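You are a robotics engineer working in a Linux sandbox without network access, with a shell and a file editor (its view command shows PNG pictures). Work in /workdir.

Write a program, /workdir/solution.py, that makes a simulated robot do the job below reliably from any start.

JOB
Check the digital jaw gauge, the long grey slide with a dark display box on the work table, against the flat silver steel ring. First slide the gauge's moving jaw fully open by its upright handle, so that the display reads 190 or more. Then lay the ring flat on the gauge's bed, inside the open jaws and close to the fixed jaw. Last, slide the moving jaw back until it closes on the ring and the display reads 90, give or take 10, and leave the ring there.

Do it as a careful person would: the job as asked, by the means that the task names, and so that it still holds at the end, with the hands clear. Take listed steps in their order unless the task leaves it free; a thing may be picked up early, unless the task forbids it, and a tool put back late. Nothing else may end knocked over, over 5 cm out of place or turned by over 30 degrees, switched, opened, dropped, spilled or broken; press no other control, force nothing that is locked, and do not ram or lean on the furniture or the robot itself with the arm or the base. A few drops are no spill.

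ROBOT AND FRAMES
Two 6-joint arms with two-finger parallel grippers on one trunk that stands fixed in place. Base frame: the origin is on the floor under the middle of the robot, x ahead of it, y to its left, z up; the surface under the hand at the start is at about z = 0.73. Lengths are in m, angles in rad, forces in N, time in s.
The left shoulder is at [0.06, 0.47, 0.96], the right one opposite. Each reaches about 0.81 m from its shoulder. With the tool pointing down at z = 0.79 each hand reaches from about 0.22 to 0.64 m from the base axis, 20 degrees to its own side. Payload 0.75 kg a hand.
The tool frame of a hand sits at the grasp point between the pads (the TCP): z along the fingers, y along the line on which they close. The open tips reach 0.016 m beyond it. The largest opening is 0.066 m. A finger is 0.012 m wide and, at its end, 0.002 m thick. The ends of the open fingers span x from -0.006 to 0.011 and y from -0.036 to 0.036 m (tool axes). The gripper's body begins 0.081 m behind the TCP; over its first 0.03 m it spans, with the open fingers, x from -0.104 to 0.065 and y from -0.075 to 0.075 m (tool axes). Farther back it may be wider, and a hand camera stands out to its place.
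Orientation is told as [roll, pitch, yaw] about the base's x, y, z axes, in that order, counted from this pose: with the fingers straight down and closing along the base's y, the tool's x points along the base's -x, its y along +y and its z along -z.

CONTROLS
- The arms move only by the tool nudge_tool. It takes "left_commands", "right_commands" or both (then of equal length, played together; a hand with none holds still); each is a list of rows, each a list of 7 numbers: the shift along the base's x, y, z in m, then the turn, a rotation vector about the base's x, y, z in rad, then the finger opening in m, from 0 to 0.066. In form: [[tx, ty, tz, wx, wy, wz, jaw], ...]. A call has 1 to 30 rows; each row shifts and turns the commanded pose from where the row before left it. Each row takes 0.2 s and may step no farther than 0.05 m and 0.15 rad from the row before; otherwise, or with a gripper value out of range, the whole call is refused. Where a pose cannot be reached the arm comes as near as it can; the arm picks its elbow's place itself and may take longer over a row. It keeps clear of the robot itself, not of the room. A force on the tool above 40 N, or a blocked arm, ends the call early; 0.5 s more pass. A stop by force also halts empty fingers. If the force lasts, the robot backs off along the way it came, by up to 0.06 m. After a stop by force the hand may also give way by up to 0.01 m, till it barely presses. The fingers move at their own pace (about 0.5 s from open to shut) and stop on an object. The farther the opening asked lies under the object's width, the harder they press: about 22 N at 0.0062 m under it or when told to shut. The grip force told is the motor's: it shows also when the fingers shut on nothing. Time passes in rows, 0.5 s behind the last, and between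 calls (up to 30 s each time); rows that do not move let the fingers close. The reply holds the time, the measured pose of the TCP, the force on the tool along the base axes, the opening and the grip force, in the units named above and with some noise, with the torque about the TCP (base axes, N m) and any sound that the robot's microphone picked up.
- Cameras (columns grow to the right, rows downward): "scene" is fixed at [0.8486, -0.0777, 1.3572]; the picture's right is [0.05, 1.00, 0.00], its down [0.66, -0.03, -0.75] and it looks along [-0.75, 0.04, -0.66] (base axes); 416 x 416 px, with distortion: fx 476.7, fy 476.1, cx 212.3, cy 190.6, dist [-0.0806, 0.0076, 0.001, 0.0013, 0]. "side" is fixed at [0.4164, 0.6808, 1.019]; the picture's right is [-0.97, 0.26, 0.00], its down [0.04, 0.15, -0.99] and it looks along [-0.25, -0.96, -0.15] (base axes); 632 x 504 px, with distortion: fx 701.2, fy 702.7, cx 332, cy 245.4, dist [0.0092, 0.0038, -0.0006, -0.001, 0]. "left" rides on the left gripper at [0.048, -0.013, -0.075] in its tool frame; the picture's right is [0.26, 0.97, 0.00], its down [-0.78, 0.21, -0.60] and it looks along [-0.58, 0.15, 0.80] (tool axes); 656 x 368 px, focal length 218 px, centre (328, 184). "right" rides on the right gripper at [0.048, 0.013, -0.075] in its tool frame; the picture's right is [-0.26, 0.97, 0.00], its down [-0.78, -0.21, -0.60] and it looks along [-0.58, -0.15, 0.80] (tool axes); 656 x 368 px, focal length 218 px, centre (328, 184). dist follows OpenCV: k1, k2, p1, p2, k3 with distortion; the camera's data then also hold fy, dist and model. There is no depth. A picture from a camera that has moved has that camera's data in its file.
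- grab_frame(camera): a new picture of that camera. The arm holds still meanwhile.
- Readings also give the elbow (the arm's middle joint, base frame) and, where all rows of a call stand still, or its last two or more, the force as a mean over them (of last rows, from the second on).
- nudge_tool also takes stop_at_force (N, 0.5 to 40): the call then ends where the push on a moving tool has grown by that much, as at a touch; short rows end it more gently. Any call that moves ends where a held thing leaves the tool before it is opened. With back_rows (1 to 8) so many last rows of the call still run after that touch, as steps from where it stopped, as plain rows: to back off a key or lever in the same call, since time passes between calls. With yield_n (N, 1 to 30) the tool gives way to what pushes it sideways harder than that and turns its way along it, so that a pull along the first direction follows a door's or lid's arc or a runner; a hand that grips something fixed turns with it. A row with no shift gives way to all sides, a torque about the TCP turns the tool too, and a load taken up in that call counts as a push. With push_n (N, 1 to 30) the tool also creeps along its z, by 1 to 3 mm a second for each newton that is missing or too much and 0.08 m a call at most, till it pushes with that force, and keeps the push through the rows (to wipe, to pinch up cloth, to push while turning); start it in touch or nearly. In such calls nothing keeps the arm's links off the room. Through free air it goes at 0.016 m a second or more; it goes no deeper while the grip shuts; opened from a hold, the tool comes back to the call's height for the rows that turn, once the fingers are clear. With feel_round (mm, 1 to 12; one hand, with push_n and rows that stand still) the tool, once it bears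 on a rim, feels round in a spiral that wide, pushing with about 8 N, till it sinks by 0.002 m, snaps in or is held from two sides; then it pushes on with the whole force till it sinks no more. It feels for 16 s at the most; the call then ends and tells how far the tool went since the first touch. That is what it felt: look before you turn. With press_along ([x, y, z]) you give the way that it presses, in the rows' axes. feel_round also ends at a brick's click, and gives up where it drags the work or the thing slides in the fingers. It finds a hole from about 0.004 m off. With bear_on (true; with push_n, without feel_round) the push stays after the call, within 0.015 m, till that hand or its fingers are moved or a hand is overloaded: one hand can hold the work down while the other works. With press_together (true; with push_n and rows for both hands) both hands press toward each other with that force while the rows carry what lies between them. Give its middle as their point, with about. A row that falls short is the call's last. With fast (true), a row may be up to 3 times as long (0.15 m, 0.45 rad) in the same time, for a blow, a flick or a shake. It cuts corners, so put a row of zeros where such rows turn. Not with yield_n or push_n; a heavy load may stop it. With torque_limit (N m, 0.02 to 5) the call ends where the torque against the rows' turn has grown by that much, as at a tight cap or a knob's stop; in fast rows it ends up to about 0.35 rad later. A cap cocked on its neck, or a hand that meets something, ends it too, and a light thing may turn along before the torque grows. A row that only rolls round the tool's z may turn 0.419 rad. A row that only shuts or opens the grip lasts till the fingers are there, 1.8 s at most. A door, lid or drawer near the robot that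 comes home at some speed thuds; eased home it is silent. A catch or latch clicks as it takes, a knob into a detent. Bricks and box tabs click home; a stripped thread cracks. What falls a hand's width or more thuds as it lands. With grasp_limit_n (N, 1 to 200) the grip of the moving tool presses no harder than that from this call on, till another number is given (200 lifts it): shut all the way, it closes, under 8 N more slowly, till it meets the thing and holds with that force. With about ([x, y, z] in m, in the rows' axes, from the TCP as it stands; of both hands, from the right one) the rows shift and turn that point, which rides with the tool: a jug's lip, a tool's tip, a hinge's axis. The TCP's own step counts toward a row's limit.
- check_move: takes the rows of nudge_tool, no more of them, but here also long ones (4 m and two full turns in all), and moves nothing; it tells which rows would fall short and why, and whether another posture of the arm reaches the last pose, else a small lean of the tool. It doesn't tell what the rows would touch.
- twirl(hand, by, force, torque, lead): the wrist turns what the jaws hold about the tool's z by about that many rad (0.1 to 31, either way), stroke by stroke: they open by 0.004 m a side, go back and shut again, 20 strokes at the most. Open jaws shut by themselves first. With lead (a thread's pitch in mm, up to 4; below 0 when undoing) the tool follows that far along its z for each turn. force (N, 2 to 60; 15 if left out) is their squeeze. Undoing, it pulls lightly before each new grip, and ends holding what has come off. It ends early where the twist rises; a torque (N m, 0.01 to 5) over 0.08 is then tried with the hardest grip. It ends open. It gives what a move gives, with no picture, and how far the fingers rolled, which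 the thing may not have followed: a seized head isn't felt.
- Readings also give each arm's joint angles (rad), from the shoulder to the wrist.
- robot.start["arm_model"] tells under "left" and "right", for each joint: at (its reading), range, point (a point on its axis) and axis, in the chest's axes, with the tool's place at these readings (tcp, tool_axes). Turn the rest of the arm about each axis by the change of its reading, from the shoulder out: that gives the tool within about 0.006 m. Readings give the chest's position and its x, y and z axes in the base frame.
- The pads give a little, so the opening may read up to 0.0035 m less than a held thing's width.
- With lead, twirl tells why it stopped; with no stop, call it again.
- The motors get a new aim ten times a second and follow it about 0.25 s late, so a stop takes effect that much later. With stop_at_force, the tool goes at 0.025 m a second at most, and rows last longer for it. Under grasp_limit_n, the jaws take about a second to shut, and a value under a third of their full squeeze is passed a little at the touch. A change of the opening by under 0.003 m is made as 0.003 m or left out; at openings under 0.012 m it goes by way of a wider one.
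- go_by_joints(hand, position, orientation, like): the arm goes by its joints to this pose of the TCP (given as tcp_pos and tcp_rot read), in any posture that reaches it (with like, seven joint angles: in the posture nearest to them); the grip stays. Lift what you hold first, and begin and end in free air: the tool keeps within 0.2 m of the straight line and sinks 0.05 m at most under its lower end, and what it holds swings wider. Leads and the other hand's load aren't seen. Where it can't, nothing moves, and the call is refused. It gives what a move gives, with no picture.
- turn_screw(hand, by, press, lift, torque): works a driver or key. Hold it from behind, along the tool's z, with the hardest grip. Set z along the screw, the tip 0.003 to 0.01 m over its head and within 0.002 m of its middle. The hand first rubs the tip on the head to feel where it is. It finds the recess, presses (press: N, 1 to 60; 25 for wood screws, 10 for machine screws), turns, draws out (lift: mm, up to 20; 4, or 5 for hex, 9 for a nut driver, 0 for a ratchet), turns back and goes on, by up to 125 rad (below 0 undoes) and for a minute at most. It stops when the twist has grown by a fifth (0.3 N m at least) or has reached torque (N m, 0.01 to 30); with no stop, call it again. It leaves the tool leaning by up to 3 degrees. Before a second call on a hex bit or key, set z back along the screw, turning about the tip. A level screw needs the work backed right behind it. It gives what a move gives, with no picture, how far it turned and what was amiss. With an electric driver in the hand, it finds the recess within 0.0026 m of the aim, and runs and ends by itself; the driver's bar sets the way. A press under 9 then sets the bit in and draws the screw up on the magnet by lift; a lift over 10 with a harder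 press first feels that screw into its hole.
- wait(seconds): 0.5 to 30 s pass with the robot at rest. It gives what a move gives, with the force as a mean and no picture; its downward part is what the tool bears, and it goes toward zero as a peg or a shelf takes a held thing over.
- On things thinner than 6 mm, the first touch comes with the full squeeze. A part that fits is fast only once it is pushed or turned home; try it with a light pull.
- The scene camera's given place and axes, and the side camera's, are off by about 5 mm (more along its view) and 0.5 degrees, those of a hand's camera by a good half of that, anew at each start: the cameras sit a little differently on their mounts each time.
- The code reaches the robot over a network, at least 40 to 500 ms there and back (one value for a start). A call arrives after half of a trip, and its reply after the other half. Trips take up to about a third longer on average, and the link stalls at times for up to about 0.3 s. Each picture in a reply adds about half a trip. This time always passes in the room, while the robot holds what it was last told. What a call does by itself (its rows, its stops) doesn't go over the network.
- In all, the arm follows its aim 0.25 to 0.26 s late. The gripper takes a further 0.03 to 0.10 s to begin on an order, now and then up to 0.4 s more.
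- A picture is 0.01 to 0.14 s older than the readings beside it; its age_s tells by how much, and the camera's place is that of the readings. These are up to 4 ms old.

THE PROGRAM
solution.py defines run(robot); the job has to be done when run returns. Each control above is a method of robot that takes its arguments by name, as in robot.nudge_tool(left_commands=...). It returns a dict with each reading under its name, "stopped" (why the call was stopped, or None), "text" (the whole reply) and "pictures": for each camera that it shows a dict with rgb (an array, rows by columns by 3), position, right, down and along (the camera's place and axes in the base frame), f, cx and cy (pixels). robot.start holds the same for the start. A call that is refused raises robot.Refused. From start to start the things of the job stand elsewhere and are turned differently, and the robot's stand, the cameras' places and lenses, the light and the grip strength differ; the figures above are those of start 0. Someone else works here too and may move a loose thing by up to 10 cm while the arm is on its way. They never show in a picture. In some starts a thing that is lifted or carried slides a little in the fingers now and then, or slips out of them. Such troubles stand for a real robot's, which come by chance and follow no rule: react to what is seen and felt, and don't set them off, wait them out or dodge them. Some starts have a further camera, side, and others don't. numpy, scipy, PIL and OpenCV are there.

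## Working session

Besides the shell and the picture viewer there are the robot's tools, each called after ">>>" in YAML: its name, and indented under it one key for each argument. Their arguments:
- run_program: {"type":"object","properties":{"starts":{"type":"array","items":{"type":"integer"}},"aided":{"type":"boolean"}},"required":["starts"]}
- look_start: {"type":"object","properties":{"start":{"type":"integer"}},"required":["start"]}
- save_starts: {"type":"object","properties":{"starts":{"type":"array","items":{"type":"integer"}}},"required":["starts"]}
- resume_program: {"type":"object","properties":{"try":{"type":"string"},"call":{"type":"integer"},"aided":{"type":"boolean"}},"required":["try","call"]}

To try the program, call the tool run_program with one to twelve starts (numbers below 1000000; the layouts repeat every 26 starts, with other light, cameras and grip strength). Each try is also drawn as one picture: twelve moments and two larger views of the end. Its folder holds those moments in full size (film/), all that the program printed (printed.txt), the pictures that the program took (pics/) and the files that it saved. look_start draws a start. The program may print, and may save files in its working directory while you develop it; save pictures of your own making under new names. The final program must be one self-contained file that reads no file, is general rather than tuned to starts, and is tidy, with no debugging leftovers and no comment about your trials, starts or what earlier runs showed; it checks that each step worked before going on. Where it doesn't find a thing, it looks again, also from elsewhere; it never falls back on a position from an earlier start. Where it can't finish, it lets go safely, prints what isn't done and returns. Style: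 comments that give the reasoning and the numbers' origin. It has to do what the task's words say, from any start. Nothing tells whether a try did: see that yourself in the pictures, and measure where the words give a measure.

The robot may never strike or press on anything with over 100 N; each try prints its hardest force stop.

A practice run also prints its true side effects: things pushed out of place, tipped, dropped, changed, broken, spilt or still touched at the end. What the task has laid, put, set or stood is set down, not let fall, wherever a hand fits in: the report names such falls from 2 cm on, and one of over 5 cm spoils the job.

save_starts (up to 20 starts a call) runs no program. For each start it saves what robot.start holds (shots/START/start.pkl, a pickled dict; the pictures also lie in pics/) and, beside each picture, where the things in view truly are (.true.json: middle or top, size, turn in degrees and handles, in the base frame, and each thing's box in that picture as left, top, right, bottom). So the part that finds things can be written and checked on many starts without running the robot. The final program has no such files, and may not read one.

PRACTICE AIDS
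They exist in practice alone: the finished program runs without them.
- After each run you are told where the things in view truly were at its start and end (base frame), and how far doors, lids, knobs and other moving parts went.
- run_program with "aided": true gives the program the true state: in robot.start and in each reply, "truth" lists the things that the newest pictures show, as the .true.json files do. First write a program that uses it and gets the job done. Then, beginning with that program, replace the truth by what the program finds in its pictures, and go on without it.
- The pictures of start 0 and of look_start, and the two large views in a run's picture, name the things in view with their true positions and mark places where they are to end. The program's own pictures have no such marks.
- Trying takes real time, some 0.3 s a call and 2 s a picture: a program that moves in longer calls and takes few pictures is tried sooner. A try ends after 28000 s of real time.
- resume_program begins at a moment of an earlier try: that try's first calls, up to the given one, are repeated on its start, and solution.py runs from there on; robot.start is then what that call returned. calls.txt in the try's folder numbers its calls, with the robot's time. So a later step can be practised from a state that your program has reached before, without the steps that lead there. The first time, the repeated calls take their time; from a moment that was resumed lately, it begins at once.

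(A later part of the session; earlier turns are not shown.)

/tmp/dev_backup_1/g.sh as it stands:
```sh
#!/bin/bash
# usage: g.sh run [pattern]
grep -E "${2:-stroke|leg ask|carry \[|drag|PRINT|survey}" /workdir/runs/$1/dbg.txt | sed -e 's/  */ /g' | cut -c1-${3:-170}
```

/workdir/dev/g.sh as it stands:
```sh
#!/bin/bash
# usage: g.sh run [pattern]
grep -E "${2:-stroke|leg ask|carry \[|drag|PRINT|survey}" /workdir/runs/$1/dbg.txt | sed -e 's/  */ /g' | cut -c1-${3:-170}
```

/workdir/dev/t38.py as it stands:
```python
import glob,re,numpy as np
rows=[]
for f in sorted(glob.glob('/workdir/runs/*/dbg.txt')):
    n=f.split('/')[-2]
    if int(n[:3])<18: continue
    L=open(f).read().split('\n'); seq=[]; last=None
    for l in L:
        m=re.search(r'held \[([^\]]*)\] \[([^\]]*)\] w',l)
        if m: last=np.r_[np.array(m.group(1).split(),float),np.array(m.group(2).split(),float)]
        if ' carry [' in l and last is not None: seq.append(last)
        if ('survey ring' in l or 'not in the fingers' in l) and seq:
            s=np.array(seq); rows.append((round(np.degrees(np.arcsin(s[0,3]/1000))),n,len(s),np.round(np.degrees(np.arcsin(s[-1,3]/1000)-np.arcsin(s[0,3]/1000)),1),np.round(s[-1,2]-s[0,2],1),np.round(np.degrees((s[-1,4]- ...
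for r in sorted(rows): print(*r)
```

>>> run_program:
  starts: [156,161,162,169,173,175,176,178,179,180,164,166]
  aided: true

```text
start 156: the program ran to its end; ended at 276 s after 142 calls; force stops 0; side effects: none; picture: runs/032_start156/film.png
truly, at the start (base frame, m): sliding gauge jaw middle [0.449, -0.098, 0.782], slid to 0.19 (shut 0.0, open 0.2); ring gauge middle [0.234, 0.041, 0.739], turned -1.0 degrees; jaw gauge bed top [0.441, -0.067, 0.752], turned 103.0 degrees; aluminium blank middle [0.294, -0.268, 0.801], turned 90.0 degrees; digital kitchen scale middle [0.325, 0.296, 0.739], turned 103.0 degrees; aluminium blank middle [0.611, 0.086, 0.793], turned 90.0 degrees; stepped pin middle [0.529, 0.303, 0.792], turned 90.0 degrees; nylon blank middle [0.317, -0.363, 0.801], turned 90.0 degrees; digital kitchen scale tare button middle [0.396, 0.369, 0.749], slid to -0.0 (shut 0.0, open 0.002); stepped pin middle [0.62, 0.222, 0.792], turned 90.0 degrees; blank tray middle [0.364, -0.352, 0.745], turned 103.0 degrees; brass slug middle [0.616, -0.067, 0.75], turned 90.0 degrees; aluminium blank middle [0.339, -0.459, 0.801], turned 90.0 degrees; chip brush middle [0.128, 0.394, 0.738], turned -177.0 degrees
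truly, at the end (base frame, m): sliding gauge jaw middle [0.431, -0.021, 0.782], slid to 0.1108 (shut 0.0, open 0.2); ring gauge middle [0.445, -0.077, 0.761], turned 125.0 degrees; jaw gauge bed top [0.441, -0.067, 0.752], turned 103.0 degrees; aluminium blank middle [0.339, -0.459, 0.801], turned 90.0 degrees; nylon blank middle [0.317, -0.363, 0.801], turned 90.0 degrees; aluminium blank middle [0.294, -0.268, 0.801], turned 90.0 degrees; digital kitchen scale middle [0.325, 0.296, 0.739], turned 103.0 degrees; blank tray middle [0.364, -0.352, 0.745], turned 103.0 degrees; green parts bin middle [0.417, -0.617, 0.765], turned 105.0 degrees; stepped pin middle [0.529, 0.303, 0.792], turned 90.0 degrees
truly, parts that move: sliding gauge jaw slides from 0 (shut) to 200 (open) mm: 190 at the start, -0 to 190 on the way, 110.8 at the end; digital kitchen scale tare button slides from 0 (shut) to 2 (open) mm: -0 at the start, -0 to -0 on the way, -0 at the end
Looking again, since the ring is not where it was
Done: the jaw is closed on the ring, at a gap of 89 mm.

start 161: the program ran to its end; ended at 138 s after 95 calls; force stops 0; side effects: none; picture: runs/032_start161/film.png
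truly, at the start (base frame, m): sliding gauge jaw middle [0.457, 0.318, 0.782], slid to 0.19 (shut 0.0, open 0.2); ring gauge middle [0.221, 0.237, 0.739], turned 46.0 degrees; jaw gauge bed top [0.43, 0.335, 0.752], turned 148.0 degrees; aluminium blank middle [0.468, 0.089, 0.801], turned 135.0 degrees; aluminium blank middle [0.442, 0.563, 0.793], turned 135.0 degrees; nylon blank middle [0.552, 0.038, 0.801], turned 135.0 degrees; stepped pin middle [0.353, 0.666, 0.792], turned 135.0 degrees; stepped pin middle [0.231, 0.659, 0.792], turned 135.0 degrees; brass slug middle [0.554, 0.459, 0.75], turned 135.0 degrees; blank tray middle [0.577, 0.079, 0.745], turned 148.0 degrees; digital kitchen scale middle [0.091, 0.51, 0.739], turned 148.0 degrees; aluminium blank middle [0.635, -0.014, 0.801], turned 135.0 degrees; small spray bottle trigger middle [0.346, 0.856, 0.91], turned to -0.0 degrees (shut 0.0, open 20.0); oil can middle [0.531, 0.742, 0.823], turned 135.0 degrees; steel slug middle [0.687, 0.446, 0.755], turned 135.0 degrees
truly, at the end (base frame, m): sliding gauge jaw middle [0.392, 0.359, 0.782], slid to 0.1124 (shut 0.0, open 0.2); ring gauge middle [0.442, 0.333, 0.761], turned 102.0 degrees; jaw gauge bed top [0.43, 0.335, 0.752], turned 148.0 degrees; aluminium blank middle [0.442, 0.563, 0.793], turned 135.0 degrees; stepped pin middle [0.353, 0.666, 0.792], turned 135.0 degrees; stepped pin middle [0.231, 0.659, 0.792], turned 135.0 degrees; digital kitchen scale middle [0.091, 0.51, 0.739], turned 148.0 degrees; brass slug middle [0.554, 0.459, 0.75], turned 135.0 degrees
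truly, parts that move: sliding gauge jaw slides from 0 (shut) to 200 (open) mm: 190 at the start, -0 to 191.6 on the way, 112.4 at the end; small spray bottle trigger turns from 0 (shut) to 20 (open) degrees: -0 at the start, -0 to -0 on the way, -0 at the end
Done: the jaw is closed on the ring, at a gap of 88 mm.

start 162: the program ran to its end; ended at 157 s after 107 calls; force stops 0; side effects: none; picture: runs/032_start162/film.png
truly, at the start (base frame, m): sliding gauge jaw middle [0.449, -0.048, 0.782], slid to 0.19 (shut 0.0, open 0.2); ring gauge middle [0.273, 0.02, 0.739], turned 1.0 degrees; jaw gauge bed top [0.441, -0.017, 0.752], turned 103.0 degrees; aluminium blank middle [0.294, -0.218, 0.801], turned 90.0 degrees; nylon blank middle [0.317, -0.313, 0.801], turned 90.0 degrees; blank tray middle [0.364, -0.302, 0.745], turned 103.0 degrees; digital kitchen scale middle [0.325, 0.346, 0.739], turned 103.0 degrees; stepped pin middle [0.529, 0.353, 0.792], turned 90.0 degrees; aluminium blank middle [0.611, 0.136, 0.793], turned 90.0 degrees; aluminium blank middle [0.339, -0.409, 0.801], turned 90.0 degrees; stepped pin middle [0.62, 0.271, 0.792], turned 90.0 degrees; digital kitchen scale tare button middle [0.396, 0.419, 0.749], slid to -0.0 (shut 0.0, open 0.002); brass slug middle [0.616, -0.017, 0.75], turned 90.0 degrees; steel v-block middle [0.607, -0.286, 0.758], turned 107.0 degrees; steel slug middle [0.702, -0.12, 0.755], turned 90.0 degrees
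truly, at the end (base frame, m): sliding gauge jaw middle [0.431, 0.027, 0.782], slid to 0.113 (shut 0.0, open 0.2); ring gauge middle [0.446, -0.028, 0.761], turned -2.0 degrees; jaw gauge bed top [0.441, -0.017, 0.752], turned 103.0 degrees; aluminium blank middle [0.339, -0.409, 0.801], turned 90.0 degrees; nylon blank middle [0.317, -0.313, 0.801], turned 90.0 degrees; digital kitchen scale tare button middle [0.396, 0.419, 0.749], slid to -0.0 (shut 0.0, open 0.002); digital kitchen scale middle [0.325, 0.346, 0.739], turned 103.0 degrees; green parts bin middle [0.416, -0.567, 0.765], turned 105.0 degrees; chip brush middle [0.128, 0.443, 0.738], turned -177.0 degrees; aluminium blank middle [0.294, -0.218, 0.801], turned 90.0 degrees; blank tray middle [0.364, -0.302, 0.745], turned 103.0 degrees; stepped pin middle [0.529, 0.353, 0.792], turned 90.0 degrees; marker pen middle [0.553, 0.646, 0.739], turned 163.0 degrees
truly, parts that move: sliding gauge jaw slides from 0 (shut) to 200 (open) mm: 190 at the start, -0 to 190 on the way, 113 at the end; digital kitchen scale tare button slides from 0 (shut) to 2 (open) mm: -0 at the start, -0 to -0 on the way, -0 at the end
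Done: the jaw is closed on the ring, at a gap of 88 mm.

start 169: the program ran to its end; ended at 238 s after 126 calls; force stops 1, the hardest at 40 N; side effects: none; picture: runs/032_start169/film.png
truly, at the start (base frame, m): sliding gauge jaw middle [0.499, -0.148, 0.782], slid to 0.19 (shut 0.0, open 0.2); ring gauge middle [0.222, -0.045, 0.739], turned 0.0 degrees; jaw gauge bed top [0.491, -0.117, 0.752], turned 103.0 degrees; aluminium blank middle [0.344, -0.318, 0.801], turned 90.0 degrees; nylon blank middle [0.367, -0.413, 0.801], turned 90.0 degrees; blank tray middle [0.414, -0.402, 0.745], turned 103.0 degrees; digital kitchen scale middle [0.375, 0.246, 0.739], turned 103.0 degrees; aluminium blank middle [0.389, -0.509, 0.801], turned 90.0 degrees; stepped pin middle [0.579, 0.253, 0.792], turned 90.0 degrees; digital kitchen scale tare button middle [0.446, 0.319, 0.749], slid to -0.0 (shut 0.0, open 0.002); aluminium blank middle [0.661, 0.036, 0.793], turned 90.0 degrees; brass slug middle [0.666, -0.117, 0.75], turned 90.0 degrees; steel v-block middle [0.657, -0.386, 0.758], turned 107.0 degrees; stepped pin middle [0.67, 0.171, 0.792], turned 90.0 degrees; chip brush middle [0.178, 0.343, 0.738], turned -177.0 degrees
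truly, at the end (base frame, m): sliding gauge jaw middle [0.481, -0.072, 0.782], slid to 0.1112 (shut 0.0, open 0.2); ring gauge middle [0.495, -0.127, 0.761], turned 23.0 degrees; jaw gauge bed top [0.491, -0.117, 0.752], turned 103.0 degrees; nylon blank middle [0.367, -0.413, 0.801], turned 90.0 degrees; aluminium blank middle [0.389, -0.509, 0.801], turned 90.0 degrees; aluminium blank middle [0.344, -0.318, 0.801], turned 90.0 degrees; blank tray middle [0.414, -0.402, 0.745], turned 103.0 degrees; rubber stamp middle [0.452, 0.49, 0.769], turned 103.0 degrees; chip brush middle [0.178, 0.343, 0.738], turned -177.0 degrees; digital kitchen scale tare button middle [0.446, 0.319, 0.749], slid to -0.0 (shut 0.0, open 0.002); ink pad middle [0.391, 0.619, 0.738], turned 103.0 degrees; green parts bin middle [0.466, -0.667, 0.765], turned 105.0 degrees; digital kitchen scale middle [0.375, 0.246, 0.739], turned 103.0 degrees
truly, parts that move: sliding gauge jaw slides from 0 (shut) to 200 (open) mm: 190 at the start, -0 to 190 on the way, 111.2 at the end; digital kitchen scale tare button slides from 0 (shut) to 2 (open) mm: -0 at the start, -0 to -0 on the way, -0 at the end; small spray bottle trigger turns from 0 (shut) to 20 (open) degrees: -0 at the start, -0 to -0 on the way, -0 at the end
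Looking again, since stopped in row 5 (right hand): the force on the tool passed its limit at 40 N (the readings are from after the stop); the commanded pose is now the measured one
Looking again, since the ring is not where it was
Done: the jaw is closed on the ring, at a gap of 89 mm.

start 173: the program ran to its end; ended at 231 s after 153 calls; force stops 0; side effects: none; picture: runs/032_start173/film.png
truly, at the start (base frame, m): sliding gauge jaw middle [0.449, -0.048, 0.782], slid to 0.19 (shut 0.0, open 0.2); ring gauge middle [0.241, -0.004, 0.739], turned 89.0 degrees; jaw gauge bed top [0.441, -0.017, 0.752], turned 103.0 degrees; aluminium blank middle [0.294, -0.218, 0.801], turned 90.0 degrees; nylon blank middle [0.317, -0.313, 0.801], turned 90.0 degrees; blank tray middle [0.364, -0.302, 0.745], turned 103.0 degrees; aluminium blank middle [0.339, -0.409, 0.801], turned 90.0 degrees; digital kitchen scale middle [0.325, 0.346, 0.739], turned 103.0 degrees; stepped pin middle [0.529, 0.353, 0.792], turned 90.0 degrees; steel v-block middle [0.607, -0.286, 0.758], turned 107.0 degrees; aluminium blank middle [0.611, 0.136, 0.793], turned 90.0 degrees; brass slug middle [0.616, -0.017, 0.75], turned 90.0 degrees; digital kitchen scale tare button middle [0.396, 0.419, 0.749], slid to -0.0 (shut 0.0, open 0.002); stepped pin middle [0.62, 0.271, 0.792], turned 90.0 degrees; steel slug middle [0.702, -0.12, 0.755], turned 90.0 degrees; chip brush middle [0.128, 0.443, 0.738], turned -177.0 degrees
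truly, at the end (base frame, m): sliding gauge jaw middle [0.431, 0.027, 0.782], slid to 0.1122 (shut 0.0, open 0.2); ring gauge middle [0.447, -0.027, 0.761], turned 146.0 degrees; jaw gauge bed top [0.441, -0.017, 0.752], turned 103.0 degrees; aluminium blank middle [0.339, -0.409, 0.801], turned 90.0 degrees; nylon blank middle [0.317, -0.313, 0.801], turned 90.0 degrees; digital kitchen scale tare button middle [0.396, 0.419, 0.749], slid to -0.0 (shut 0.0, open 0.002); digital kitchen scale middle [0.325, 0.346, 0.739], turned 103.0 degrees; green parts bin middle [0.416, -0.567, 0.765], turned 105.0 degrees; chip brush middle [0.128, 0.443, 0.738], turned -177.0 degrees; aluminium blank middle [0.294, -0.218, 0.801], turned 90.0 degrees; blank tray middle [0.364, -0.302, 0.745], turned 103.0 degrees; stepped pin middle [0.529, 0.353, 0.792], turned 90.0 degrees; marker pen middle [0.553, 0.646, 0.739], turned 163.0 degrees
truly, parts that move: sliding gauge jaw slides from 0 (shut) to 200 (open) mm: 190 at the start, -0 to 190 on the way, 112.2 at the end; digital kitchen scale tare button slides from 0 (shut) to 2 (open) mm: -0 at the start, -0 to -0 on the way, -0 at the end
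Done: the jaw is closed on the ring, at a gap of 88 mm.

start 175: the program ran to its end; ended at 178 s after 119 calls; force stops 0; side effects: none; picture: runs/032_start175/film.png
truly, at the start (base frame, m): sliding gauge jaw middle [0.499, -0.048, 0.782], slid to 0.19 (shut 0.0, open 0.2); ring gauge middle [0.287, 0.035, 0.739], turned -1.0 degrees; jaw gauge bed top [0.491, -0.017, 0.752], turned 103.0 degrees; aluminium blank middle [0.344, -0.218, 0.801], turned 90.0 degrees; nylon blank middle [0.367, -0.313, 0.801], turned 90.0 degrees; blank tray middle [0.414, -0.302, 0.745], turned 103.0 degrees; digital kitchen scale middle [0.375, 0.346, 0.739], turned 103.0 degrees; aluminium blank middle [0.389, -0.409, 0.801], turned 90.0 degrees; aluminium blank middle [0.661, 0.136, 0.793], turned 90.0 degrees; stepped pin middle [0.579, 0.353, 0.792], turned 90.0 degrees; digital kitchen scale tare button middle [0.446, 0.419, 0.749], slid to -0.0 (shut 0.0, open 0.002); brass slug middle [0.666, -0.017, 0.75], turned 90.0 degrees; stepped pin middle [0.67, 0.271, 0.792], turned 90.0 degrees; steel v-block middle [0.657, -0.286, 0.758], turned 107.0 degrees; chip brush middle [0.178, 0.443, 0.738], turned -177.0 degrees
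truly, at the end (base frame, m): sliding gauge jaw middle [0.481, 0.027, 0.782], slid to 0.1131 (shut 0.0, open 0.2); ring gauge middle [0.494, -0.028, 0.761], turned 58.0 degrees; jaw gauge bed top [0.491, -0.017, 0.752], turned 103.0 degrees; aluminium blank middle [0.389, -0.409, 0.801], turned 90.0 degrees; nylon blank middle [0.367, -0.313, 0.801], turned 90.0 degrees; digital kitchen scale tare button middle [0.446, 0.419, 0.749], slid to -0.0 (shut 0.0, open 0.002); digital kitchen scale middle [0.375, 0.346, 0.739], turned 103.0 degrees; rubber stamp middle [0.452, 0.59, 0.769], turned 103.0 degrees; chip brush middle [0.178, 0.443, 0.738], turned -177.0 degrees; green parts bin middle [0.466, -0.567, 0.765], turned 105.0 degrees; aluminium blank middle [0.344, -0.218, 0.801], turned 90.0 degrees; blank tray middle [0.414, -0.302, 0.745], turned 103.0 degrees; stepped pin middle [0.579, 0.353, 0.792], turned 90.0 degrees; ink pad middle [0.391, 0.719, 0.738], turned 103.0 degrees
truly, parts that move: sliding gauge jaw slides from 0 (shut) to 200 (open) mm: 190 at the start, -0 to 190 on the way, 113.1 at the end; digital kitchen scale tare button slides from 0 (shut) to 2 (open) mm: -0 at the start, -0 to -0 on the way, -0 at the end
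Done: the jaw is closed on the ring, at a gap of 87 mm.

start 176: the program ran to its end; ended at 178 s after 105 calls; force stops 0; side effects: none; picture: runs/032_start176/film.png
truly, at the start (base frame, m): sliding gauge jaw middle [0.549, -0.098, 0.782], slid to 0.19 (shut 0.0, open 0.2); ring gauge middle [0.308, -0.026, 0.739], turned -180.0 degrees; jaw gauge bed top [0.541, -0.067, 0.752], turned 103.0 degrees; aluminium blank middle [0.394, -0.268, 0.801], turned 90.0 degrees; nylon blank middle [0.417, -0.363, 0.801], turned 90.0 degrees; blank tray middle [0.464, -0.352, 0.745], turned 103.0 degrees; aluminium blank middle [0.439, -0.459, 0.801], turned 90.0 degrees; digital kitchen scale middle [0.425, 0.296, 0.739], turned 103.0 degrees; digital kitchen scale tare button middle [0.496, 0.369, 0.749], slid to -0.0 (shut 0.0, open 0.002); chip brush middle [0.228, 0.394, 0.738], turned -177.0 degrees; stepped pin middle [0.629, 0.303, 0.792], turned 90.0 degrees; aluminium blank middle [0.711, 0.086, 0.793], turned 90.0 degrees; steel v-block middle [0.707, -0.336, 0.758], turned 107.0 degrees
truly, at the end (base frame, m): sliding gauge jaw middle [0.53, -0.021, 0.782], slid to 0.1105 (shut 0.0, open 0.2); ring gauge middle [0.546, -0.076, 0.761], turned 80.0 degrees; jaw gauge bed top [0.541, -0.067, 0.752], turned 103.0 degrees; aluminium blank middle [0.439, -0.459, 0.801], turned 90.0 degrees; nylon blank middle [0.417, -0.363, 0.801], turned 90.0 degrees; chip brush middle [0.228, 0.394, 0.738], turned -177.0 degrees; aluminium blank middle [0.394, -0.268, 0.801], turned 90.0 degrees; digital kitchen scale tare button middle [0.496, 0.369, 0.749], slid to -0.0 (shut 0.0, open 0.002); digital kitchen scale middle [0.425, 0.296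, 0.739], turned 103.0 degrees; blank tray middle [0.464, -0.352, 0.745], turned 103.0 degrees; green parts bin middle [0.517, -0.617, 0.765], turned 105.0 degrees
truly, parts that move: sliding gauge jaw slides from 0 (shut) to 200 (open) mm: 190 at the start, -0 to 190.1 on the way, 110.5 at the end; digital kitchen scale tare button slides from 0 (shut) to 2 (open) mm: -0 at the start, -0 to -0 on the way, -0 at the end
Done: the jaw is closed on the ring, at a gap of 90 mm.

start 178: the program ran to its end; ended at 213 s after 134 calls; force stops 0; side effects: none; picture: runs/032_start178/film.png
truly, at the start (base frame, m): sliding gauge jaw middle [0.449, -0.098, 0.782], slid to 0.19 (shut 0.0, open 0.2); ring gauge middle [0.245, -0.008, 0.739], turned 0.0 degrees; jaw gauge bed top [0.441, -0.067, 0.752], turned 103.0 degrees; aluminium blank middle [0.294, -0.268, 0.801], turned 90.0 degrees; nylon blank middle [0.317, -0.363, 0.801], turned 90.0 degrees; blank tray middle [0.364, -0.352, 0.745], turned 103.0 degrees; aluminium blank middle [0.339, -0.459, 0.801], turned 90.0 degrees; steel v-block middle [0.607, -0.336, 0.758], turned 107.0 degrees; brass slug middle [0.616, -0.067, 0.75], turned 90.0 degrees; steel slug middle [0.702, -0.17, 0.755], turned 90.0 degrees; digital kitchen scale middle [0.325, 0.296, 0.739], turned 103.0 degrees; aluminium blank middle [0.611, 0.086, 0.793], turned 90.0 degrees; stepped pin middle [0.529, 0.303, 0.792], turned 90.0 degrees; stepped pin middle [0.62, 0.221, 0.792], turned 90.0 degrees; sponge middle [0.765, -0.351, 0.746]; digital kitchen scale tare button middle [0.396, 0.369, 0.749], slid to -0.0 (shut 0.0, open 0.002)
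truly, at the end (base frame, m): sliding gauge jaw middle [0.431, -0.023, 0.782], slid to 0.113 (shut 0.0, open 0.2); ring gauge middle [0.443, -0.078, 0.761], turned -2.0 degrees; jaw gauge bed top [0.441, -0.067, 0.752], turned 103.0 degrees; aluminium blank middle [0.339, -0.459, 0.801], turned 90.0 degrees; nylon blank middle [0.317, -0.363, 0.801], turned 90.0 degrees; aluminium blank middle [0.294, -0.268, 0.801], turned 90.0 degrees; digital kitchen scale tare button middle [0.396, 0.369, 0.749], slid to -0.0 (shut 0.0, open 0.002); blank tray middle [0.364, -0.352, 0.745], turned 103.0 degrees; digital kitchen scale middle [0.325, 0.296, 0.739], turned 103.0 degrees; green parts bin middle [0.416, -0.617, 0.765], turned 105.0 degrees; chip brush middle [0.128, 0.393, 0.738], turned -177.0 degrees; stepped pin middle [0.529, 0.303, 0.792], turned 90.0 degrees
truly, parts that move: sliding gauge jaw slides from 0 (shut) to 200 (open) mm: 190 at the start, -0 to 190 on the way, 113 at the end; digital kitchen scale tare button slides from 0 (shut) to 2 (open) mm: -0 at the start, -0 to -0 on the way, -0 at the end
Done: the jaw is closed on the ring, at a gap of 87 mm.

start 179: the program ran to its end; ended at 239 s after 144 calls; force stops 0; side effects: none; picture: runs/032_start179/film.png
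truly, at the start (base frame, m): sliding gauge jaw middle [0.449, -0.098, 0.782], slid to 0.19 (shut 0.0, open 0.2); ring gauge middle [0.253, -0.032, 0.739], turned 180.0 degrees; jaw gauge bed top [0.441, -0.067, 0.752], turned 103.0 degrees; aluminium blank middle [0.294, -0.268, 0.801], turned 90.0 degrees; nylon blank middle [0.317, -0.363, 0.801], turned 90.0 degrees; blank tray middle [0.364, -0.352, 0.745], turned 103.0 degrees; aluminium blank middle [0.339, -0.459, 0.801], turned 90.0 degrees; brass slug middle [0.616, -0.067, 0.75], turned 90.0 degrees; steel v-block middle [0.607, -0.336, 0.758], turned 107.0 degrees; digital kitchen scale middle [0.325, 0.296, 0.739], turned 103.0 degrees; aluminium blank middle [0.611, 0.086, 0.793], turned 90.0 degrees; stepped pin middle [0.529, 0.303, 0.792], turned 90.0 degrees; steel slug middle [0.702, -0.17, 0.755], turned 90.0 degrees; digital kitchen scale tare button middle [0.396, 0.369, 0.749], slid to -0.0 (shut 0.0, open 0.002); stepped pin middle [0.62, 0.222, 0.792], turned 90.0 degrees
truly, at the end (base frame, m): sliding gauge jaw middle [0.43, -0.02, 0.782], slid to 0.11 (shut 0.0, open 0.2); ring gauge middle [0.443, -0.077, 0.761], turned 104.0 degrees; jaw gauge bed top [0.441, -0.067, 0.752], turned 103.0 degrees; aluminium blank middle [0.339, -0.459, 0.801], turned 90.0 degrees; nylon blank middle [0.317, -0.363, 0.801], turned 90.0 degrees; aluminium blank middle [0.294, -0.268, 0.801], turned 90.0 degrees; blank tray middle [0.364, -0.352, 0.745], turned 103.0 degrees; green parts bin middle [0.417, -0.617, 0.765], turned 105.0 degrees; digital kitchen scale middle [0.325, 0.296, 0.739], turned 103.0 degrees; stepped pin middle [0.529, 0.303, 0.792], turned 90.0 degrees; steel v-block middle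 [0.607, -0.336, 0.758], turned 107.0 degrees
truly, parts that move: sliding gauge jaw slides from 0 (shut) to 200 (open) mm: 190 at the start, -0 to 190 on the way, 110 at the end; digital kitchen scale tare button slides from 0 (shut) to 2 (open) mm: -0 at the start, -0 to -0 on the way, -0 at the end
Looking again, since the ring is not where it was
Done: the jaw is closed on the ring, at a gap of 90 mm.

start 180: the program ran to its end; ended at 246 s after 160 calls; force stops 1, the hardest at 40 N; side effects: none; picture: runs/032_start180/film.png
truly, at the start (base frame, m): sliding gauge jaw middle [0.449, -0.098, 0.782], slid to 0.19 (shut 0.0, open 0.2); ring gauge middle [0.27, 0.062, 0.739], turned 180.0 degrees; jaw gauge bed top [0.441, -0.067, 0.752], turned 103.0 degrees; aluminium blank middle [0.294, -0.268, 0.801], turned 90.0 degrees; nylon blank middle [0.317, -0.363, 0.801], turned 90.0 degrees; digital kitchen scale middle [0.325, 0.296, 0.739], turned 103.0 degrees; stepped pin middle [0.529, 0.303, 0.792], turned 90.0 degrees; blank tray middle [0.364, -0.352, 0.745], turned 103.0 degrees; aluminium blank middle [0.611, 0.086, 0.793], turned 90.0 degrees; digital kitchen scale tare button middle [0.396, 0.369, 0.749], slid to -0.0 (shut 0.0, open 0.002); stepped pin middle [0.62, 0.221, 0.792], turned 90.0 degrees; aluminium blank middle [0.339, -0.459, 0.801], turned 90.0 degrees; steel v-block middle [0.607, -0.336, 0.758], turned 107.0 degrees; brass slug middle [0.616, -0.067, 0.75], turned 90.0 degrees; steel slug middle [0.702, -0.17, 0.755], turned 90.0 degrees; small spray bottle trigger middle [0.75, 0.361, 0.91], turned to -0.0 degrees (shut 0.0, open 20.0)
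truly, at the end (base frame, m): sliding gauge jaw middle [0.431, -0.021, 0.782], slid to 0.1111 (shut 0.0, open 0.2); ring gauge middle [0.445, -0.077, 0.761], turned -128.0 degrees; jaw gauge bed top [0.441, -0.067, 0.752], turned 103.0 degrees; aluminium blank middle [0.339, -0.459, 0.801], turned 90.0 degrees; nylon blank middle [0.317, -0.363, 0.801], turned 90.0 degrees; aluminium blank middle [0.294, -0.268, 0.801], turned 90.0 degrees; blank tray middle [0.364, -0.352, 0.745], turned 103.0 degrees; green parts bin middle [0.416, -0.617, 0.765], turned 105.0 degrees; digital kitchen scale middle [0.325, 0.296, 0.739], turned 103.0 degrees; chip brush middle [0.128, 0.393, 0.738], turned -177.0 degrees; stepped pin middle [0.529, 0.303, 0.792], turned 90.0 degrees; steel v-block middle [0.607, -0.336, 0.758], turned 107.0 degrees
truly, parts that move: sliding gauge jaw slides from 0 (shut) to 200 (open) mm: 190 at the start, -0 to 190 on the way, 111.1 at the end; digital kitchen scale tare button slides from 0 (shut) to 2 (open) mm: -0 at the start, -0 to -0 on the way, -0 at the end; small spray bottle trigger turns from 0 (shut) to 20 (open) degrees: -0 at the start, -0 to -0 on the way, -0 at the end
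Looking again, since stopped in row 4 (left hand): the force on the tool passed its limit at 40 N (the readings are from after the stop); the commanded pose is now the measured one
The carry was held up: stopped in row 9 (right hand): the held thing left the tool; the commanded pose is now the measured one
Looking again, since the ring is not in the fingers
Done: the jaw is closed on the ring, at a gap of 89 mm.

start 164: the program ran to its end; ended at 166 s after 112 calls; force stops 1, the hardest at 40 N; side effects: none; picture: runs/032_start164/film.png
truly, at the start (base frame, m): sliding gauge jaw middle [0.449, -0.048, 0.782], slid to 0.19 (shut 0.0, open 0.2); ring gauge middle [0.267, 0.037, 0.739], turned 90.0 degrees; jaw gauge bed top [0.441, -0.017, 0.752], turned 103.0 degrees; aluminium blank middle [0.294, -0.218, 0.801], turned 90.0 degrees; nylon blank middle [0.317, -0.313, 0.801], turned 90.0 degrees; blank tray middle [0.364, -0.302, 0.745], turned 103.0 degrees; digital kitchen scale middle [0.325, 0.346, 0.739], turned 103.0 degrees; aluminium blank middle [0.339, -0.409, 0.801], turned 90.0 degrees; aluminium blank middle [0.611, 0.136, 0.793], turned 90.0 degrees; stepped pin middle [0.529, 0.353, 0.792], turned 90.0 degrees; digital kitchen scale tare button middle [0.396, 0.419, 0.749], slid to -0.0 (shut 0.0, open 0.002); stepped pin middle [0.62, 0.271, 0.792], turned 90.0 degrees; steel v-block middle [0.607, -0.286, 0.758], turned 107.0 degrees; brass slug middle [0.616, -0.017, 0.75], turned 90.0 degrees
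truly, at the end (base frame, m): sliding gauge jaw middle [0.431, 0.028, 0.782], slid to 0.1114 (shut 0.0, open 0.2); ring gauge middle [0.444, -0.027, 0.761], turned 88.0 degrees; jaw gauge bed top [0.441, -0.017, 0.752], turned 103.0 degrees; aluminium blank middle [0.339, -0.409, 0.801], turned 90.0 degrees; nylon blank middle [0.317, -0.313, 0.801], turned 90.0 degrees; digital kitchen scale middle [0.325, 0.346, 0.739], turned 103.0 degrees; green parts bin middle [0.416, -0.567, 0.765], turned 105.0 degrees; chip brush middle [0.128, 0.443, 0.738], turned -177.0 degrees; aluminium blank middle [0.294, -0.218, 0.801], turned 90.0 degrees; blank tray middle [0.364, -0.302, 0.745], turned 103.0 degrees; stepped pin middle [0.529, 0.353, 0.792], turned 90.0 degrees; marker pen middle [0.553, 0.646, 0.739], turned 163.0 degrees
truly, parts that move: sliding gauge jaw slides from 0 (shut) to 200 (open) mm: 190 at the start, -0 to 190.4 on the way, 111.4 at the end; digital kitchen scale tare button slides from 0 (shut) to 2 (open) mm: -0 at the start, -0 to -0 on the way, -0 at the end
Looking again, since stopped in row 3 (left hand): the force on the tool passed its limit at 40 N (the readings are from after the stop); the commanded pose is now the measured one
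Done: the jaw is closed on the ring, at a gap of 89 mm.

start 166: the program ran to its end; ended at 211 s after 118 calls; force stops 0; side effects: none; picture: runs/032_start166/film.png
truly, at the start (base frame, m): sliding gauge jaw middle [0.499, -0.098, 0.782], slid to 0.19 (shut 0.0, open 0.2); ring gauge middle [0.244, -0.061, 0.739], turned -179.0 degrees; jaw gauge bed top [0.491, -0.067, 0.752], turned 103.0 degrees; aluminium blank middle [0.344, -0.268, 0.801], turned 90.0 degrees; nylon blank middle [0.367, -0.363, 0.801], turned 90.0 degrees; blank tray middle [0.414, -0.352, 0.745], turned 103.0 degrees; aluminium blank middle [0.389, -0.459, 0.801], turned 90.0 degrees; digital kitchen scale middle [0.375, 0.296, 0.739], turned 103.0 degrees; steel v-block middle [0.657, -0.336, 0.758], turned 107.0 degrees; brass slug middle [0.666, -0.067, 0.75], turned 90.0 degrees; digital kitchen scale tare button middle [0.446, 0.369, 0.749], slid to -0.0 (shut 0.0, open 0.002); stepped pin middle [0.579, 0.303, 0.792], turned 90.0 degrees; aluminium blank middle [0.661, 0.086, 0.793], turned 90.0 degrees; chip brush middle [0.178, 0.394, 0.738], turned -177.0 degrees; steel slug middle [0.752, -0.17, 0.755], turned 90.0 degrees; stepped pin middle [0.67, 0.222, 0.792], turned 90.0 degrees
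truly, at the end (base frame, m): sliding gauge jaw middle [0.481, -0.023, 0.782], slid to 0.1124 (shut 0.0, open 0.2); ring gauge middle [0.49, -0.079, 0.761], turned -90.0 degrees; jaw gauge bed top [0.491, -0.067, 0.752], turned 103.0 degrees; aluminium blank middle [0.389, -0.459, 0.801], turned 90.0 degrees; nylon blank middle [0.367, -0.363, 0.801], turned 90.0 degrees; aluminium blank middle [0.344, -0.268, 0.801], turned 90.0 degrees; blank tray middle [0.414, -0.352, 0.745], turned 103.0 degrees; chip brush middle [0.178, 0.394, 0.738], turned -177.0 degrees; digital kitchen scale tare button middle [0.446, 0.369, 0.749], slid to -0.0 (shut 0.0, open 0.002); digital kitchen scale middle [0.375, 0.296, 0.739], turned 103.0 degrees; green parts bin middle [0.467, -0.617, 0.765], turned 105.0 degrees; stepped pin middle [0.579, 0.303, 0.792], turned 90.0 degrees
truly, parts that move: sliding gauge jaw slides from 0 (shut) to 200 (open) mm: 190 at the start, -0 to 190.3 on the way, 112.4 at the end; digital kitchen scale tare button slides from 0 (shut) to 2 (open) mm: -0 at the start, -0 to -0 on the way, -0 at the end
Looking again, since the ring is not where it was
Done: the jaw is closed on the ring, at a gap of 88 mm.
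```

```bash
cd /workdir; for s in 156 169 179 180 166; do echo == $s; dev/g.sh 032_start$s "survey ring|PRINT" 175 | sed -e 's/tilt \[[^]]*\]//'; done; python3 dev/t38.py | grep " 032_"
```

```text
== 156
 9.5 survey ring q 0.96 [208.2 179.1 -4.4] [0.2188 0.0374 0.7476]  gap 9.9 TRUE ring [206.8 177.4 -4. ] tilt 0 gap 10.0
 54.3 survey ring q 0.96 [208. 179.1 -4.5] [0.2189 0.0373 0.7475]  gap 142.4 TRUE ring [206.8 177.4 -4. ] tilt 0 gap 141.9
 100.7 survey ring q 0.96 [208.1 179.1 -4.6] [0.2188 0.0374 0.7474]  gap 200.2 TRUE ring [206.8 177.4 -4. ] tilt 0 gap 200.0
 129.8 PRINT Looking again, since the ring is not where it was
 143.6 survey ring q 0.96 [270.6 170.5 -4.2] [0.2128 0.1001 0.7478]  gap 200.2 TRUE ring [269.5 169.1 -4. ] tilt 0 gap 200.0
 229.1 survey ring q 0.84 [51.6 -0.4 16. ] [ 0.4297 -0.0733 0.768 ]  gap 200.3 TRUE ring [51.6 -1.3 18. ] tilt 0 gap 200.0
 275.2 survey ring q 0.83 [45.4 -1.2 17.9] [ 0.4319 -0.0791 0.7699]  gap 89.2 TRUE ring [44.4 -1.6 18. ] tilt 0 gap 89.2
 275.2 PRINT Done: the jaw is closed on the ring, at a gap of 89 mm.
== 169
 8.7 survey ring q 0.69 [189.1 244.4 -3.3] [ 0.2207 -0.0361 0.7487]  gap 9.6 TRUE ring [185.7 245.9 -4. ] tilt 0 gap 10.0
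 38.5 PRINT Looking again, since stopped in row 5 (right hand): the force on the tool passed its limit at 40 N (the readings are from after the stop); the commanded pose is no
 51.5 survey ring q 0.69 [189.1 244.4 -3.4] [ 0.2207 -0.0361 0.7486]  gap 198.6 TRUE ring [185.7 245.9 -4. ] tilt 0 gap 199.7
 113.9 survey ring q 0.95 [ 99.5 209.4 -4.9] [ 0.2749 -0.1156 0.7471]  gap 198.6 TRUE ring [ 97.1 208.9 -4. ] tilt 0 gap 199.7
 132.0 PRINT Looking again, since the ring is not where it was
 140.6 survey ring q 0.93 [ 32.7 198.1 -3.6] [ 0.301 -0.1782 0.7484]  gap 198.6 TRUE ring [ 29.1 198.9 -4. ] tilt 0 gap 199.7
 203.9 survey ring q 0.87 [52.4 2.2 14.1] [ 0.4874 -0.1149 0.7661]  gap 198.7 TRUE ring [55.7 -1.2 18. ] tilt 0 gap 199.7
 237.8 survey ring q 0.83 [44.6 -1.1 17.2] [ 0.4924 -0.1218 0.7692]  gap 88.6 TRUE ring [44.4 -1.6 18. ] tilt 0 gap 88.8
 237.8 PRINT Done: the jaw is closed on the ring, at a gap of 89 mm.
== 179
 8.2 survey ring q 0.96 [132.7 176.9 -4.8] [ 0.2607 -0.03 0.7472]  gap 10.4 TRUE ring [131.4 175.3 -4. ] tilt 0 gap 10.0
 40.7 survey ring q 0.96 [132.5 176.9 -4.7] [ 0.2607 -0.0302 0.7473]  gap 109.5 TRUE ring [131.4 175.3 -4. ] tilt 0 gap 108.8
 69.6 survey ring q 0.96 [132.5 176.8 -4.7] [ 0.2608 -0.0302 0.7473]  gap 200.9 TRUE ring [131.4 175.3 -4. ] tilt 0 gap 200.0
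 118.1 survey ring q 0.87 [ 35.8 178.2 -5.5] [ 0.2812 -0.1248 0.7465]  gap 200.9 TRUE ring [ 35.8 174.8 -4. ] tilt 0 gap 200.0
 134.8 PRINT Looking again, since the ring is not where it was
 142.9 survey ring q 0.89 [ 55.4 234.6 -2.4] [ 0.2218 -0.1183 0.7496]  gap 200.9 TRUE ring [ 54.9 235.1 -4. ] tilt 0 gap 200.0
 209.3 survey ring q 0.85 [52.5 1.4 17. ] [ 0.4498 -0.0685 0.769 ]  gap 200.9 TRUE ring [52.1 0.7 18. ] tilt 0 gap 200.0
 239.1 survey ring q 0.85 [45.5 1.2 17.2] [ 0.4515 -0.0753 0.7692]  gap 90.4 TRUE ring [44.8 0.3 18. ] tilt 0 gap 90.0
 239.1 PRINT Done: the jaw is closed on the ring, at a gap of 90 mm.
== 180
 7.8 survey ring q 0.95 [220.2 137.5 -4.1] [0.2755 0.0586 0.7479]  gap 10.4 TRUE ring [219.2 137.6 -4. ] tilt 0 gap 10.0
 42.1 survey ring q 0.96 [220.1 137.6 -4.1] [0.2754 0.0584 0.7479]  gap 140.1 TRUE ring [219.2 137.6 -4. ] tilt 0 gap 139.6
 61.2 PRINT Looking again, since stopped in row 4 (left hand): the force on the tool passed its limit at 40 N (the readings are from after the stop); the commanded pose is now
 72.1 survey ring q 0.95 [220.2 137.6 -4.3] [0.2754 0.0586 0.7477]  gap 200.7 TRUE ring [219.2 137.6 -4. ] tilt 0 gap 200.0
 117.2 survey ring q 0.74 [ 65.3 171.8 -3.9] [ 0.2782 -0.1 0.7481]  gap 200.9 TRUE ring [ 65. 172.2 -4. ] tilt 0 gap 200.0
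 154.2 PRINT The carry was held up: stopped in row 9 (right hand): the held thing left the tool; the commanded pose is now the measured one
 154.2 PRINT Looking again, since the ring is not in the fingers
 163.2 survey ring q 0.76 [ 80.3 171.7 -3.4] [ 0.2749 -0.0855 0.7486]  gap 200.9 TRUE ring [ 79.5 172.9 -4. ] tilt 0 gap 200.0
 216.7 survey ring q 0.90 [52.3 0. 17.2] [ 0.4483 -0.0726 0.7692]  gap 200.7 TRUE ring [51.6 -1.3 18. ] tilt 0 gap 200.0
 245.4 survey ring q 0.85 [44.8 -0.1 16.9] [ 0.4502 -0.0799 0.7689]  gap 89.2 TRUE ring [44.4 -1.6 18. ] tilt 0 gap 88.9
 245.4 PRINT Done: the jaw is closed on the ring, at a gap of 89 mm.
== 166
 8.3 survey ring q 0.91 [118. 240.5 -3.9] [ 0.2395 -0.0564 0.7481]  gap 10.1 TRUE ring [116.4 239.3 -4. ] tilt 0 gap 10.0
 45.9 survey ring q 0.91 [118. 240.5 -4. ] [ 0.2396 -0.0564 0.748 ]  gap 109.5 TRUE ring [116.4 239.3 -4. ] tilt 0 gap 108.8
 79.6 survey ring q 0.91 [118.1 240.6 -3.7] [ 0.2395 -0.0562 0.7483]  gap 200.8 TRUE ring [116.4 239.3 -4. ] tilt 0 gap 200.0
 98.8 PRINT Looking again, since the ring is not where it was
 107.6 survey ring q 0.78 [ 44.2 238.6 -4.3] [ 0.2577 -0.1279 0.7477]  gap 200.8 TRUE ring [ 43. 236.8 -4. ] tilt 0 gap 200.0
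 172.6 survey ring q 0.88 [49.2 2. 20.8] [ 0.4874 -0.071 0.7728]  gap 200.8 TRUE ring [50.6 3.1 18. ] tilt 0 gap 200.0
 210.2 survey ring q 0.88 [43.1 3. 19.8] [ 0.4877 -0.0772 0.7718]  gap 87.6 TRUE ring [43.5 3.7 18. ] tilt 0 gap 87.6
 210.2 PRINT Done: the jaw is closed on the ring, at a gap of 88 mm.
-20 032_start156 8 1.9 1.0 -1.2 
-20 032_start161 8 4.4 0.5 0.8 
-20 032_start176 9 1.1 0.9 -0.6 
-20 032_start179 8 13.1 9.1 -0.2 
-16 032_start173 8 1.3 0.5 0.6 
-16 032_start175 8 1.2 0.7 -0.5 
-14 032_start166 8 -0.0 0.4 -0.8 
-10 032_start162 8 1.1 0.6 0.6 
-10 032_start164 8 -1.0 0.4 -0.9 
-10 032_start178 8 0.3 -0.1 2.3 
-5 032_start169 8 -0.9 -0.2 -1.1 
-5 032_start180 2 0.3 -0.2 -0.1 LOST
-5 032_start180 8 0.3 0.1 0.7 
```

```bash
cd /workdir; awk '$1>142 && $1<200' runs/032_start179/dbg.txt | grep "held\|carry \|set down\|drag\|option\|left \[\|right \[\|ring q" | sed -e 's/  */ /g' | cut -c1-150
```

```text
 142.9 #84 right [0.2936, -0.4644, 1.0505] F [-9.5, 2.3, -8.7] w 0.0655 0.1
 142.9 survey ring q 0.89 [ 55.4 234.6 -2.4] [ 0.2218 -0.1183 0.7496] tilt [-0.8 7.1] gap 200.9 TRUE ring [ 54.9 235.1 -4. ] tilt 0 gap 200.0
 142.9 option 6.4 own 6.4 right 1 True [55. -2. 18.] lean -20 yaw -180 -> 100
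 142.9 option 12.8 own 3.3 right 1 False [ 42.6 205.6 -4. ] lean -15 yaw -180 -> -180
 142.9 option 11.4 own 4.7 right 1 False [ 30. 175. -4.] lean -10 yaw -180 -> -180
 142.9 option 6.4 own 6.4 right 1 True [55. -2. 18.] lean -20 yaw -180 -> 100
 142.9 option 12.9 own 2.7 right 1 False [ 81.7 221.7 -4. ] lean -20 yaw -180 -> -180
 142.9 option 12.7 own 2.8 right 1 False [108. 207.2 -4. ] lean -20 yaw -180 -> -180
 142.9 option 15.2 own 3.3 right 1 False [134.4 192.8 -4. ] lean -15 yaw -180 -> -180
 142.9 option 17.4 own 3.9 right 1 False [160.8 178.3 -4. ] lean -15 yaw 170 -> 170
 142.9 option 24.6 own 6.8 right 1 False [187.2 163.9 -4. ] lean 0 yaw 90 -> 90
 142.9 option 25.0 own 7.4 right 1 False [213.6 149.4 -4. ] lean -5 yaw 90 -> 90
 142.9 option 25.5 own 9.1 right 1 False [240. 135. -4.] lean -15 yaw 100 -> 100
 159.7 #86 right [0.2791, -0.08, 0.9273] F [-9.6, -13.0, -1.5] w 0.0445 0.1
 159.7 ring q 0.91 [ 55.4 234.3 -4.2] tilt [ 4. -5.2] moved [ 1.7 0.5 -0.2] TRUE ring [ 54.9 235.1 -4. ] tilt 0 gap 200.0
 162.3 #88 right [0.2473, -0.0811, 0.8358] F [3.3, 3.1, 5.5] w 0.0445 0.0
 163.4 #89 right [0.2435, -0.0833, 0.831] F [4.2, 3.8, 5.0] w 0.0445 0.0
 163.4 ring q 0.87 [ 54.7 236.7 -3.8] tilt [ 3.2 -5.7] moved [-0.5 -0.6 0.2] TRUE ring [ 54.9 235.1 -4. ] tilt 0 gap 200.0
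 165.3 #91 right [0.2295, -0.084, 0.7874] F [3.1, 3.5, 5.5] w 0.0445 0.1
 165.3 ring q 0.88 [ 55. 236.2 -3.9] tilt [-5. -4.2] moved [-0. -0.3 0.1] TRUE ring [ 54.9 235.1 -4. ] tilt 0 gap 200.0
 167.7 #93 right [0.2137, -0.0855, 0.7545] F [2.9, 3.5, 5.3] w 0.0445 0.1
 168.7 #94 right [0.2196, -0.0859, 0.7554] F [-8.0, -12.4, 4.5] w 0.0445 0.0
 169.7 #95 right [0.2183, -0.0847, 0.7574] F [9.8, 14.5, -8.5] w 0.0445 0.0
 170.7 #96 right [0.2156, -0.0841, 0.7559] F [3.2, 3.2, 5.9] w 0.0445 0.1
 170.7 ring q 0.81 [ 55.6 236.3 -4.3] tilt [-2. -2.4] moved [-0.3 0.3 -0.3] TRUE ring [ 54.9 235.1 -4. ] tilt 0 gap 200.0
 172.3 #98 right [0.2136, -0.086, 0.7487] F [4.7, 0.8, 10.7] w 0.0441 0.1
 173.3 #99 right [0.2136, -0.0861, 0.7488] F [-0.7, 1.5, -2.0] w 0.0445 0.1
 174.6 #100 right [0.2135, -0.086, 0.7489] F [-0.8, -0.2, -1.0] w 0.0208 32.8
 174.6 ring q 0.73 [ 54.9 235.2 -3.7] tilt [-3.1 -3.1] moved [0.3 0.1 0.6] TRUE ring [ 53.7 234.3 -4. ] tilt 0 gap 200.0
 174.6 held [ 1. 34.2 -0.2] [-349.6 2.1 -936.9] w 20.8
 174.6 carry [ -0.1 237.2 -21.7] M 1.02
 176.5 #102 right [0.2361, -0.0849, 0.7616] F [-6.1, -8.1, -9.1] w 0.0207 33.0
 176.5 ring q 0.73 [ 50.2 212.9 9. ] tilt [ 12.1 -11.8] moved [-0. -0.1 -0.3] TRUE ring [ 49.5 211.7 8. ] tilt 1 gap 200.0
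 176.5 held [ 1.1 34.4 0. ] [-335.1 6.7 -942.1] w 20.7
 176.5 carry [ -4.8 214.9 -9. ] M 1.04
 181.0 #104 right [0.2372, -0.0842, 0.854] F [1.0, -0.3, -15.7] w 0.0207 32.2
 181.0 ring q 0.57 [ 49.6 211.3 102.5] tilt [11.4 -6.6] moved [-0.2 -0.2 -0.3] TRUE ring [ 50. 209.5 101. ] tilt 1 gap 200.0
 181.0 held [ 0.9 34.6 0.4] [-324.6 5. -945.8] w 20.7
 181.0 carry [ -5.4 213.3 84.5] M 1.01
 186.1 #106 right [0.4411, -0.1009, 0.8542] F [-8.1, -6.5, -1.6] w 0.0204 32.8
 186.1 ring q 0.59 [24.5 42.6 92.1] tilt [ 17.2 -142.3] moved [ 0.8 0.1 -8.2] TRUE ring [25.8 42.7 91. ] tilt 12 gap 200.0
 186.1 held [ 3.6 33.8 8.2] [-187.4 7.6 -982.3] w 20.4
 186.1 carry [-30.5 44.6 74.1] M 1.19
 188.0 #108 right [0.4686, -0.0701, 0.8638] F [-22.4, -19.2, -7.4] w 0.0204 33.2
 188.0 ring q 0.74 [ 47.6 7.4 100.9] tilt [ 26.4 -97.6] moved [-1.3 0.5 -1.5] TRUE ring [ 47.8 8.8 101. ] tilt 6 gap 200.0
 188.0 held [ 3.2 34.9 9.8] [-132.3 12.1 -991.1] w 20.4
 188.0 carry [-7.4 9.4 82.9] M 1.31
 190.4 #110 right [0.4775, -0.0555, 0.8356] F [-19.9, -17.4, -3.6] w 0.0204 33.2
 190.4 ring q 0.69 [59.6 -4.6 71.6] tilt [ 20.2 -107.5] moved [-0. -0. 0.2] TRUE ring [60.4 -3.3 73. ] tilt 6 gap 200.0
 190.4 held [ 3.2 34.9 9.6] [-120.2 9.9 -992.7] w 20.4
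 190.4 carry [ 4.6 -2.6 53.6] M 1.36
 192.9 #112 right [0.4757, -0.0567, 0.8073] F [4.7, 2.4, 0.5] w 0.0204 32.8
 192.9 ring q 0.45 [59.4 -1.9 43. ] tilt [ 8.7 -107. ] moved [ 0. -0. 0.2] TRUE ring [58.9 -0.9 44. ] tilt 7 gap 200.0
 192.9 held [ 3.2 34.9 9.4] [-122.5 14.6 -992.4] w 20.4
 192.9 carry [ 4.4 0.1 25. ] M 1.35
 195.0 #114 right [0.4783, -0.0622, 0.7893] F [4.9, 3.9, 0.3] w 0.0204 33.1
 195.0 ring q 0.76 [53.2 -3.1 26.2] tilt [ 16.6 -93. ] moved [ 0.9 -0.3 0.4] TRUE ring [53.4 -2.7 26. ] tilt 7 gap 200.0
 195.0 held [ 3.6 34.1 8.9] [-128.2 -1. -991.7] w 20.4
 195.0 carry [-1.8 -1.1 8.2] M 1.35
 196.7 #116 right [0.476, -0.0642, 0.7793] F [-5.8, -3.0, 8.4] w 0.0205 33.2
 196.7 set down [-1.9 -1.5 -9.8]
 197.9 #117 right [0.4764, -0.0643, 0.7791] F [10.3, 6.7, 17.3] w 0.0204 32.9
 197.9 set down [ 0.3 -0. -0.2]
 197.9 ring q 0.78 [52.1 0.6 18. ] tilt [ 24.6 -27. ] moved [-0.4 -0.4 1.1] TRUE ring [52.1 0.7 18. ] tilt 0 gap 200.0
 197.9 held [ 3.6 34.6 7.7] [-213.8 -7.1 -976.8] w 20.4
 197.9 drag [1.8 3.4]
 199.4 #119 right [0.4762, -0.0643, 0.7793] F [11.8, 8.6, 3.6] w 0.0204 33.1
```

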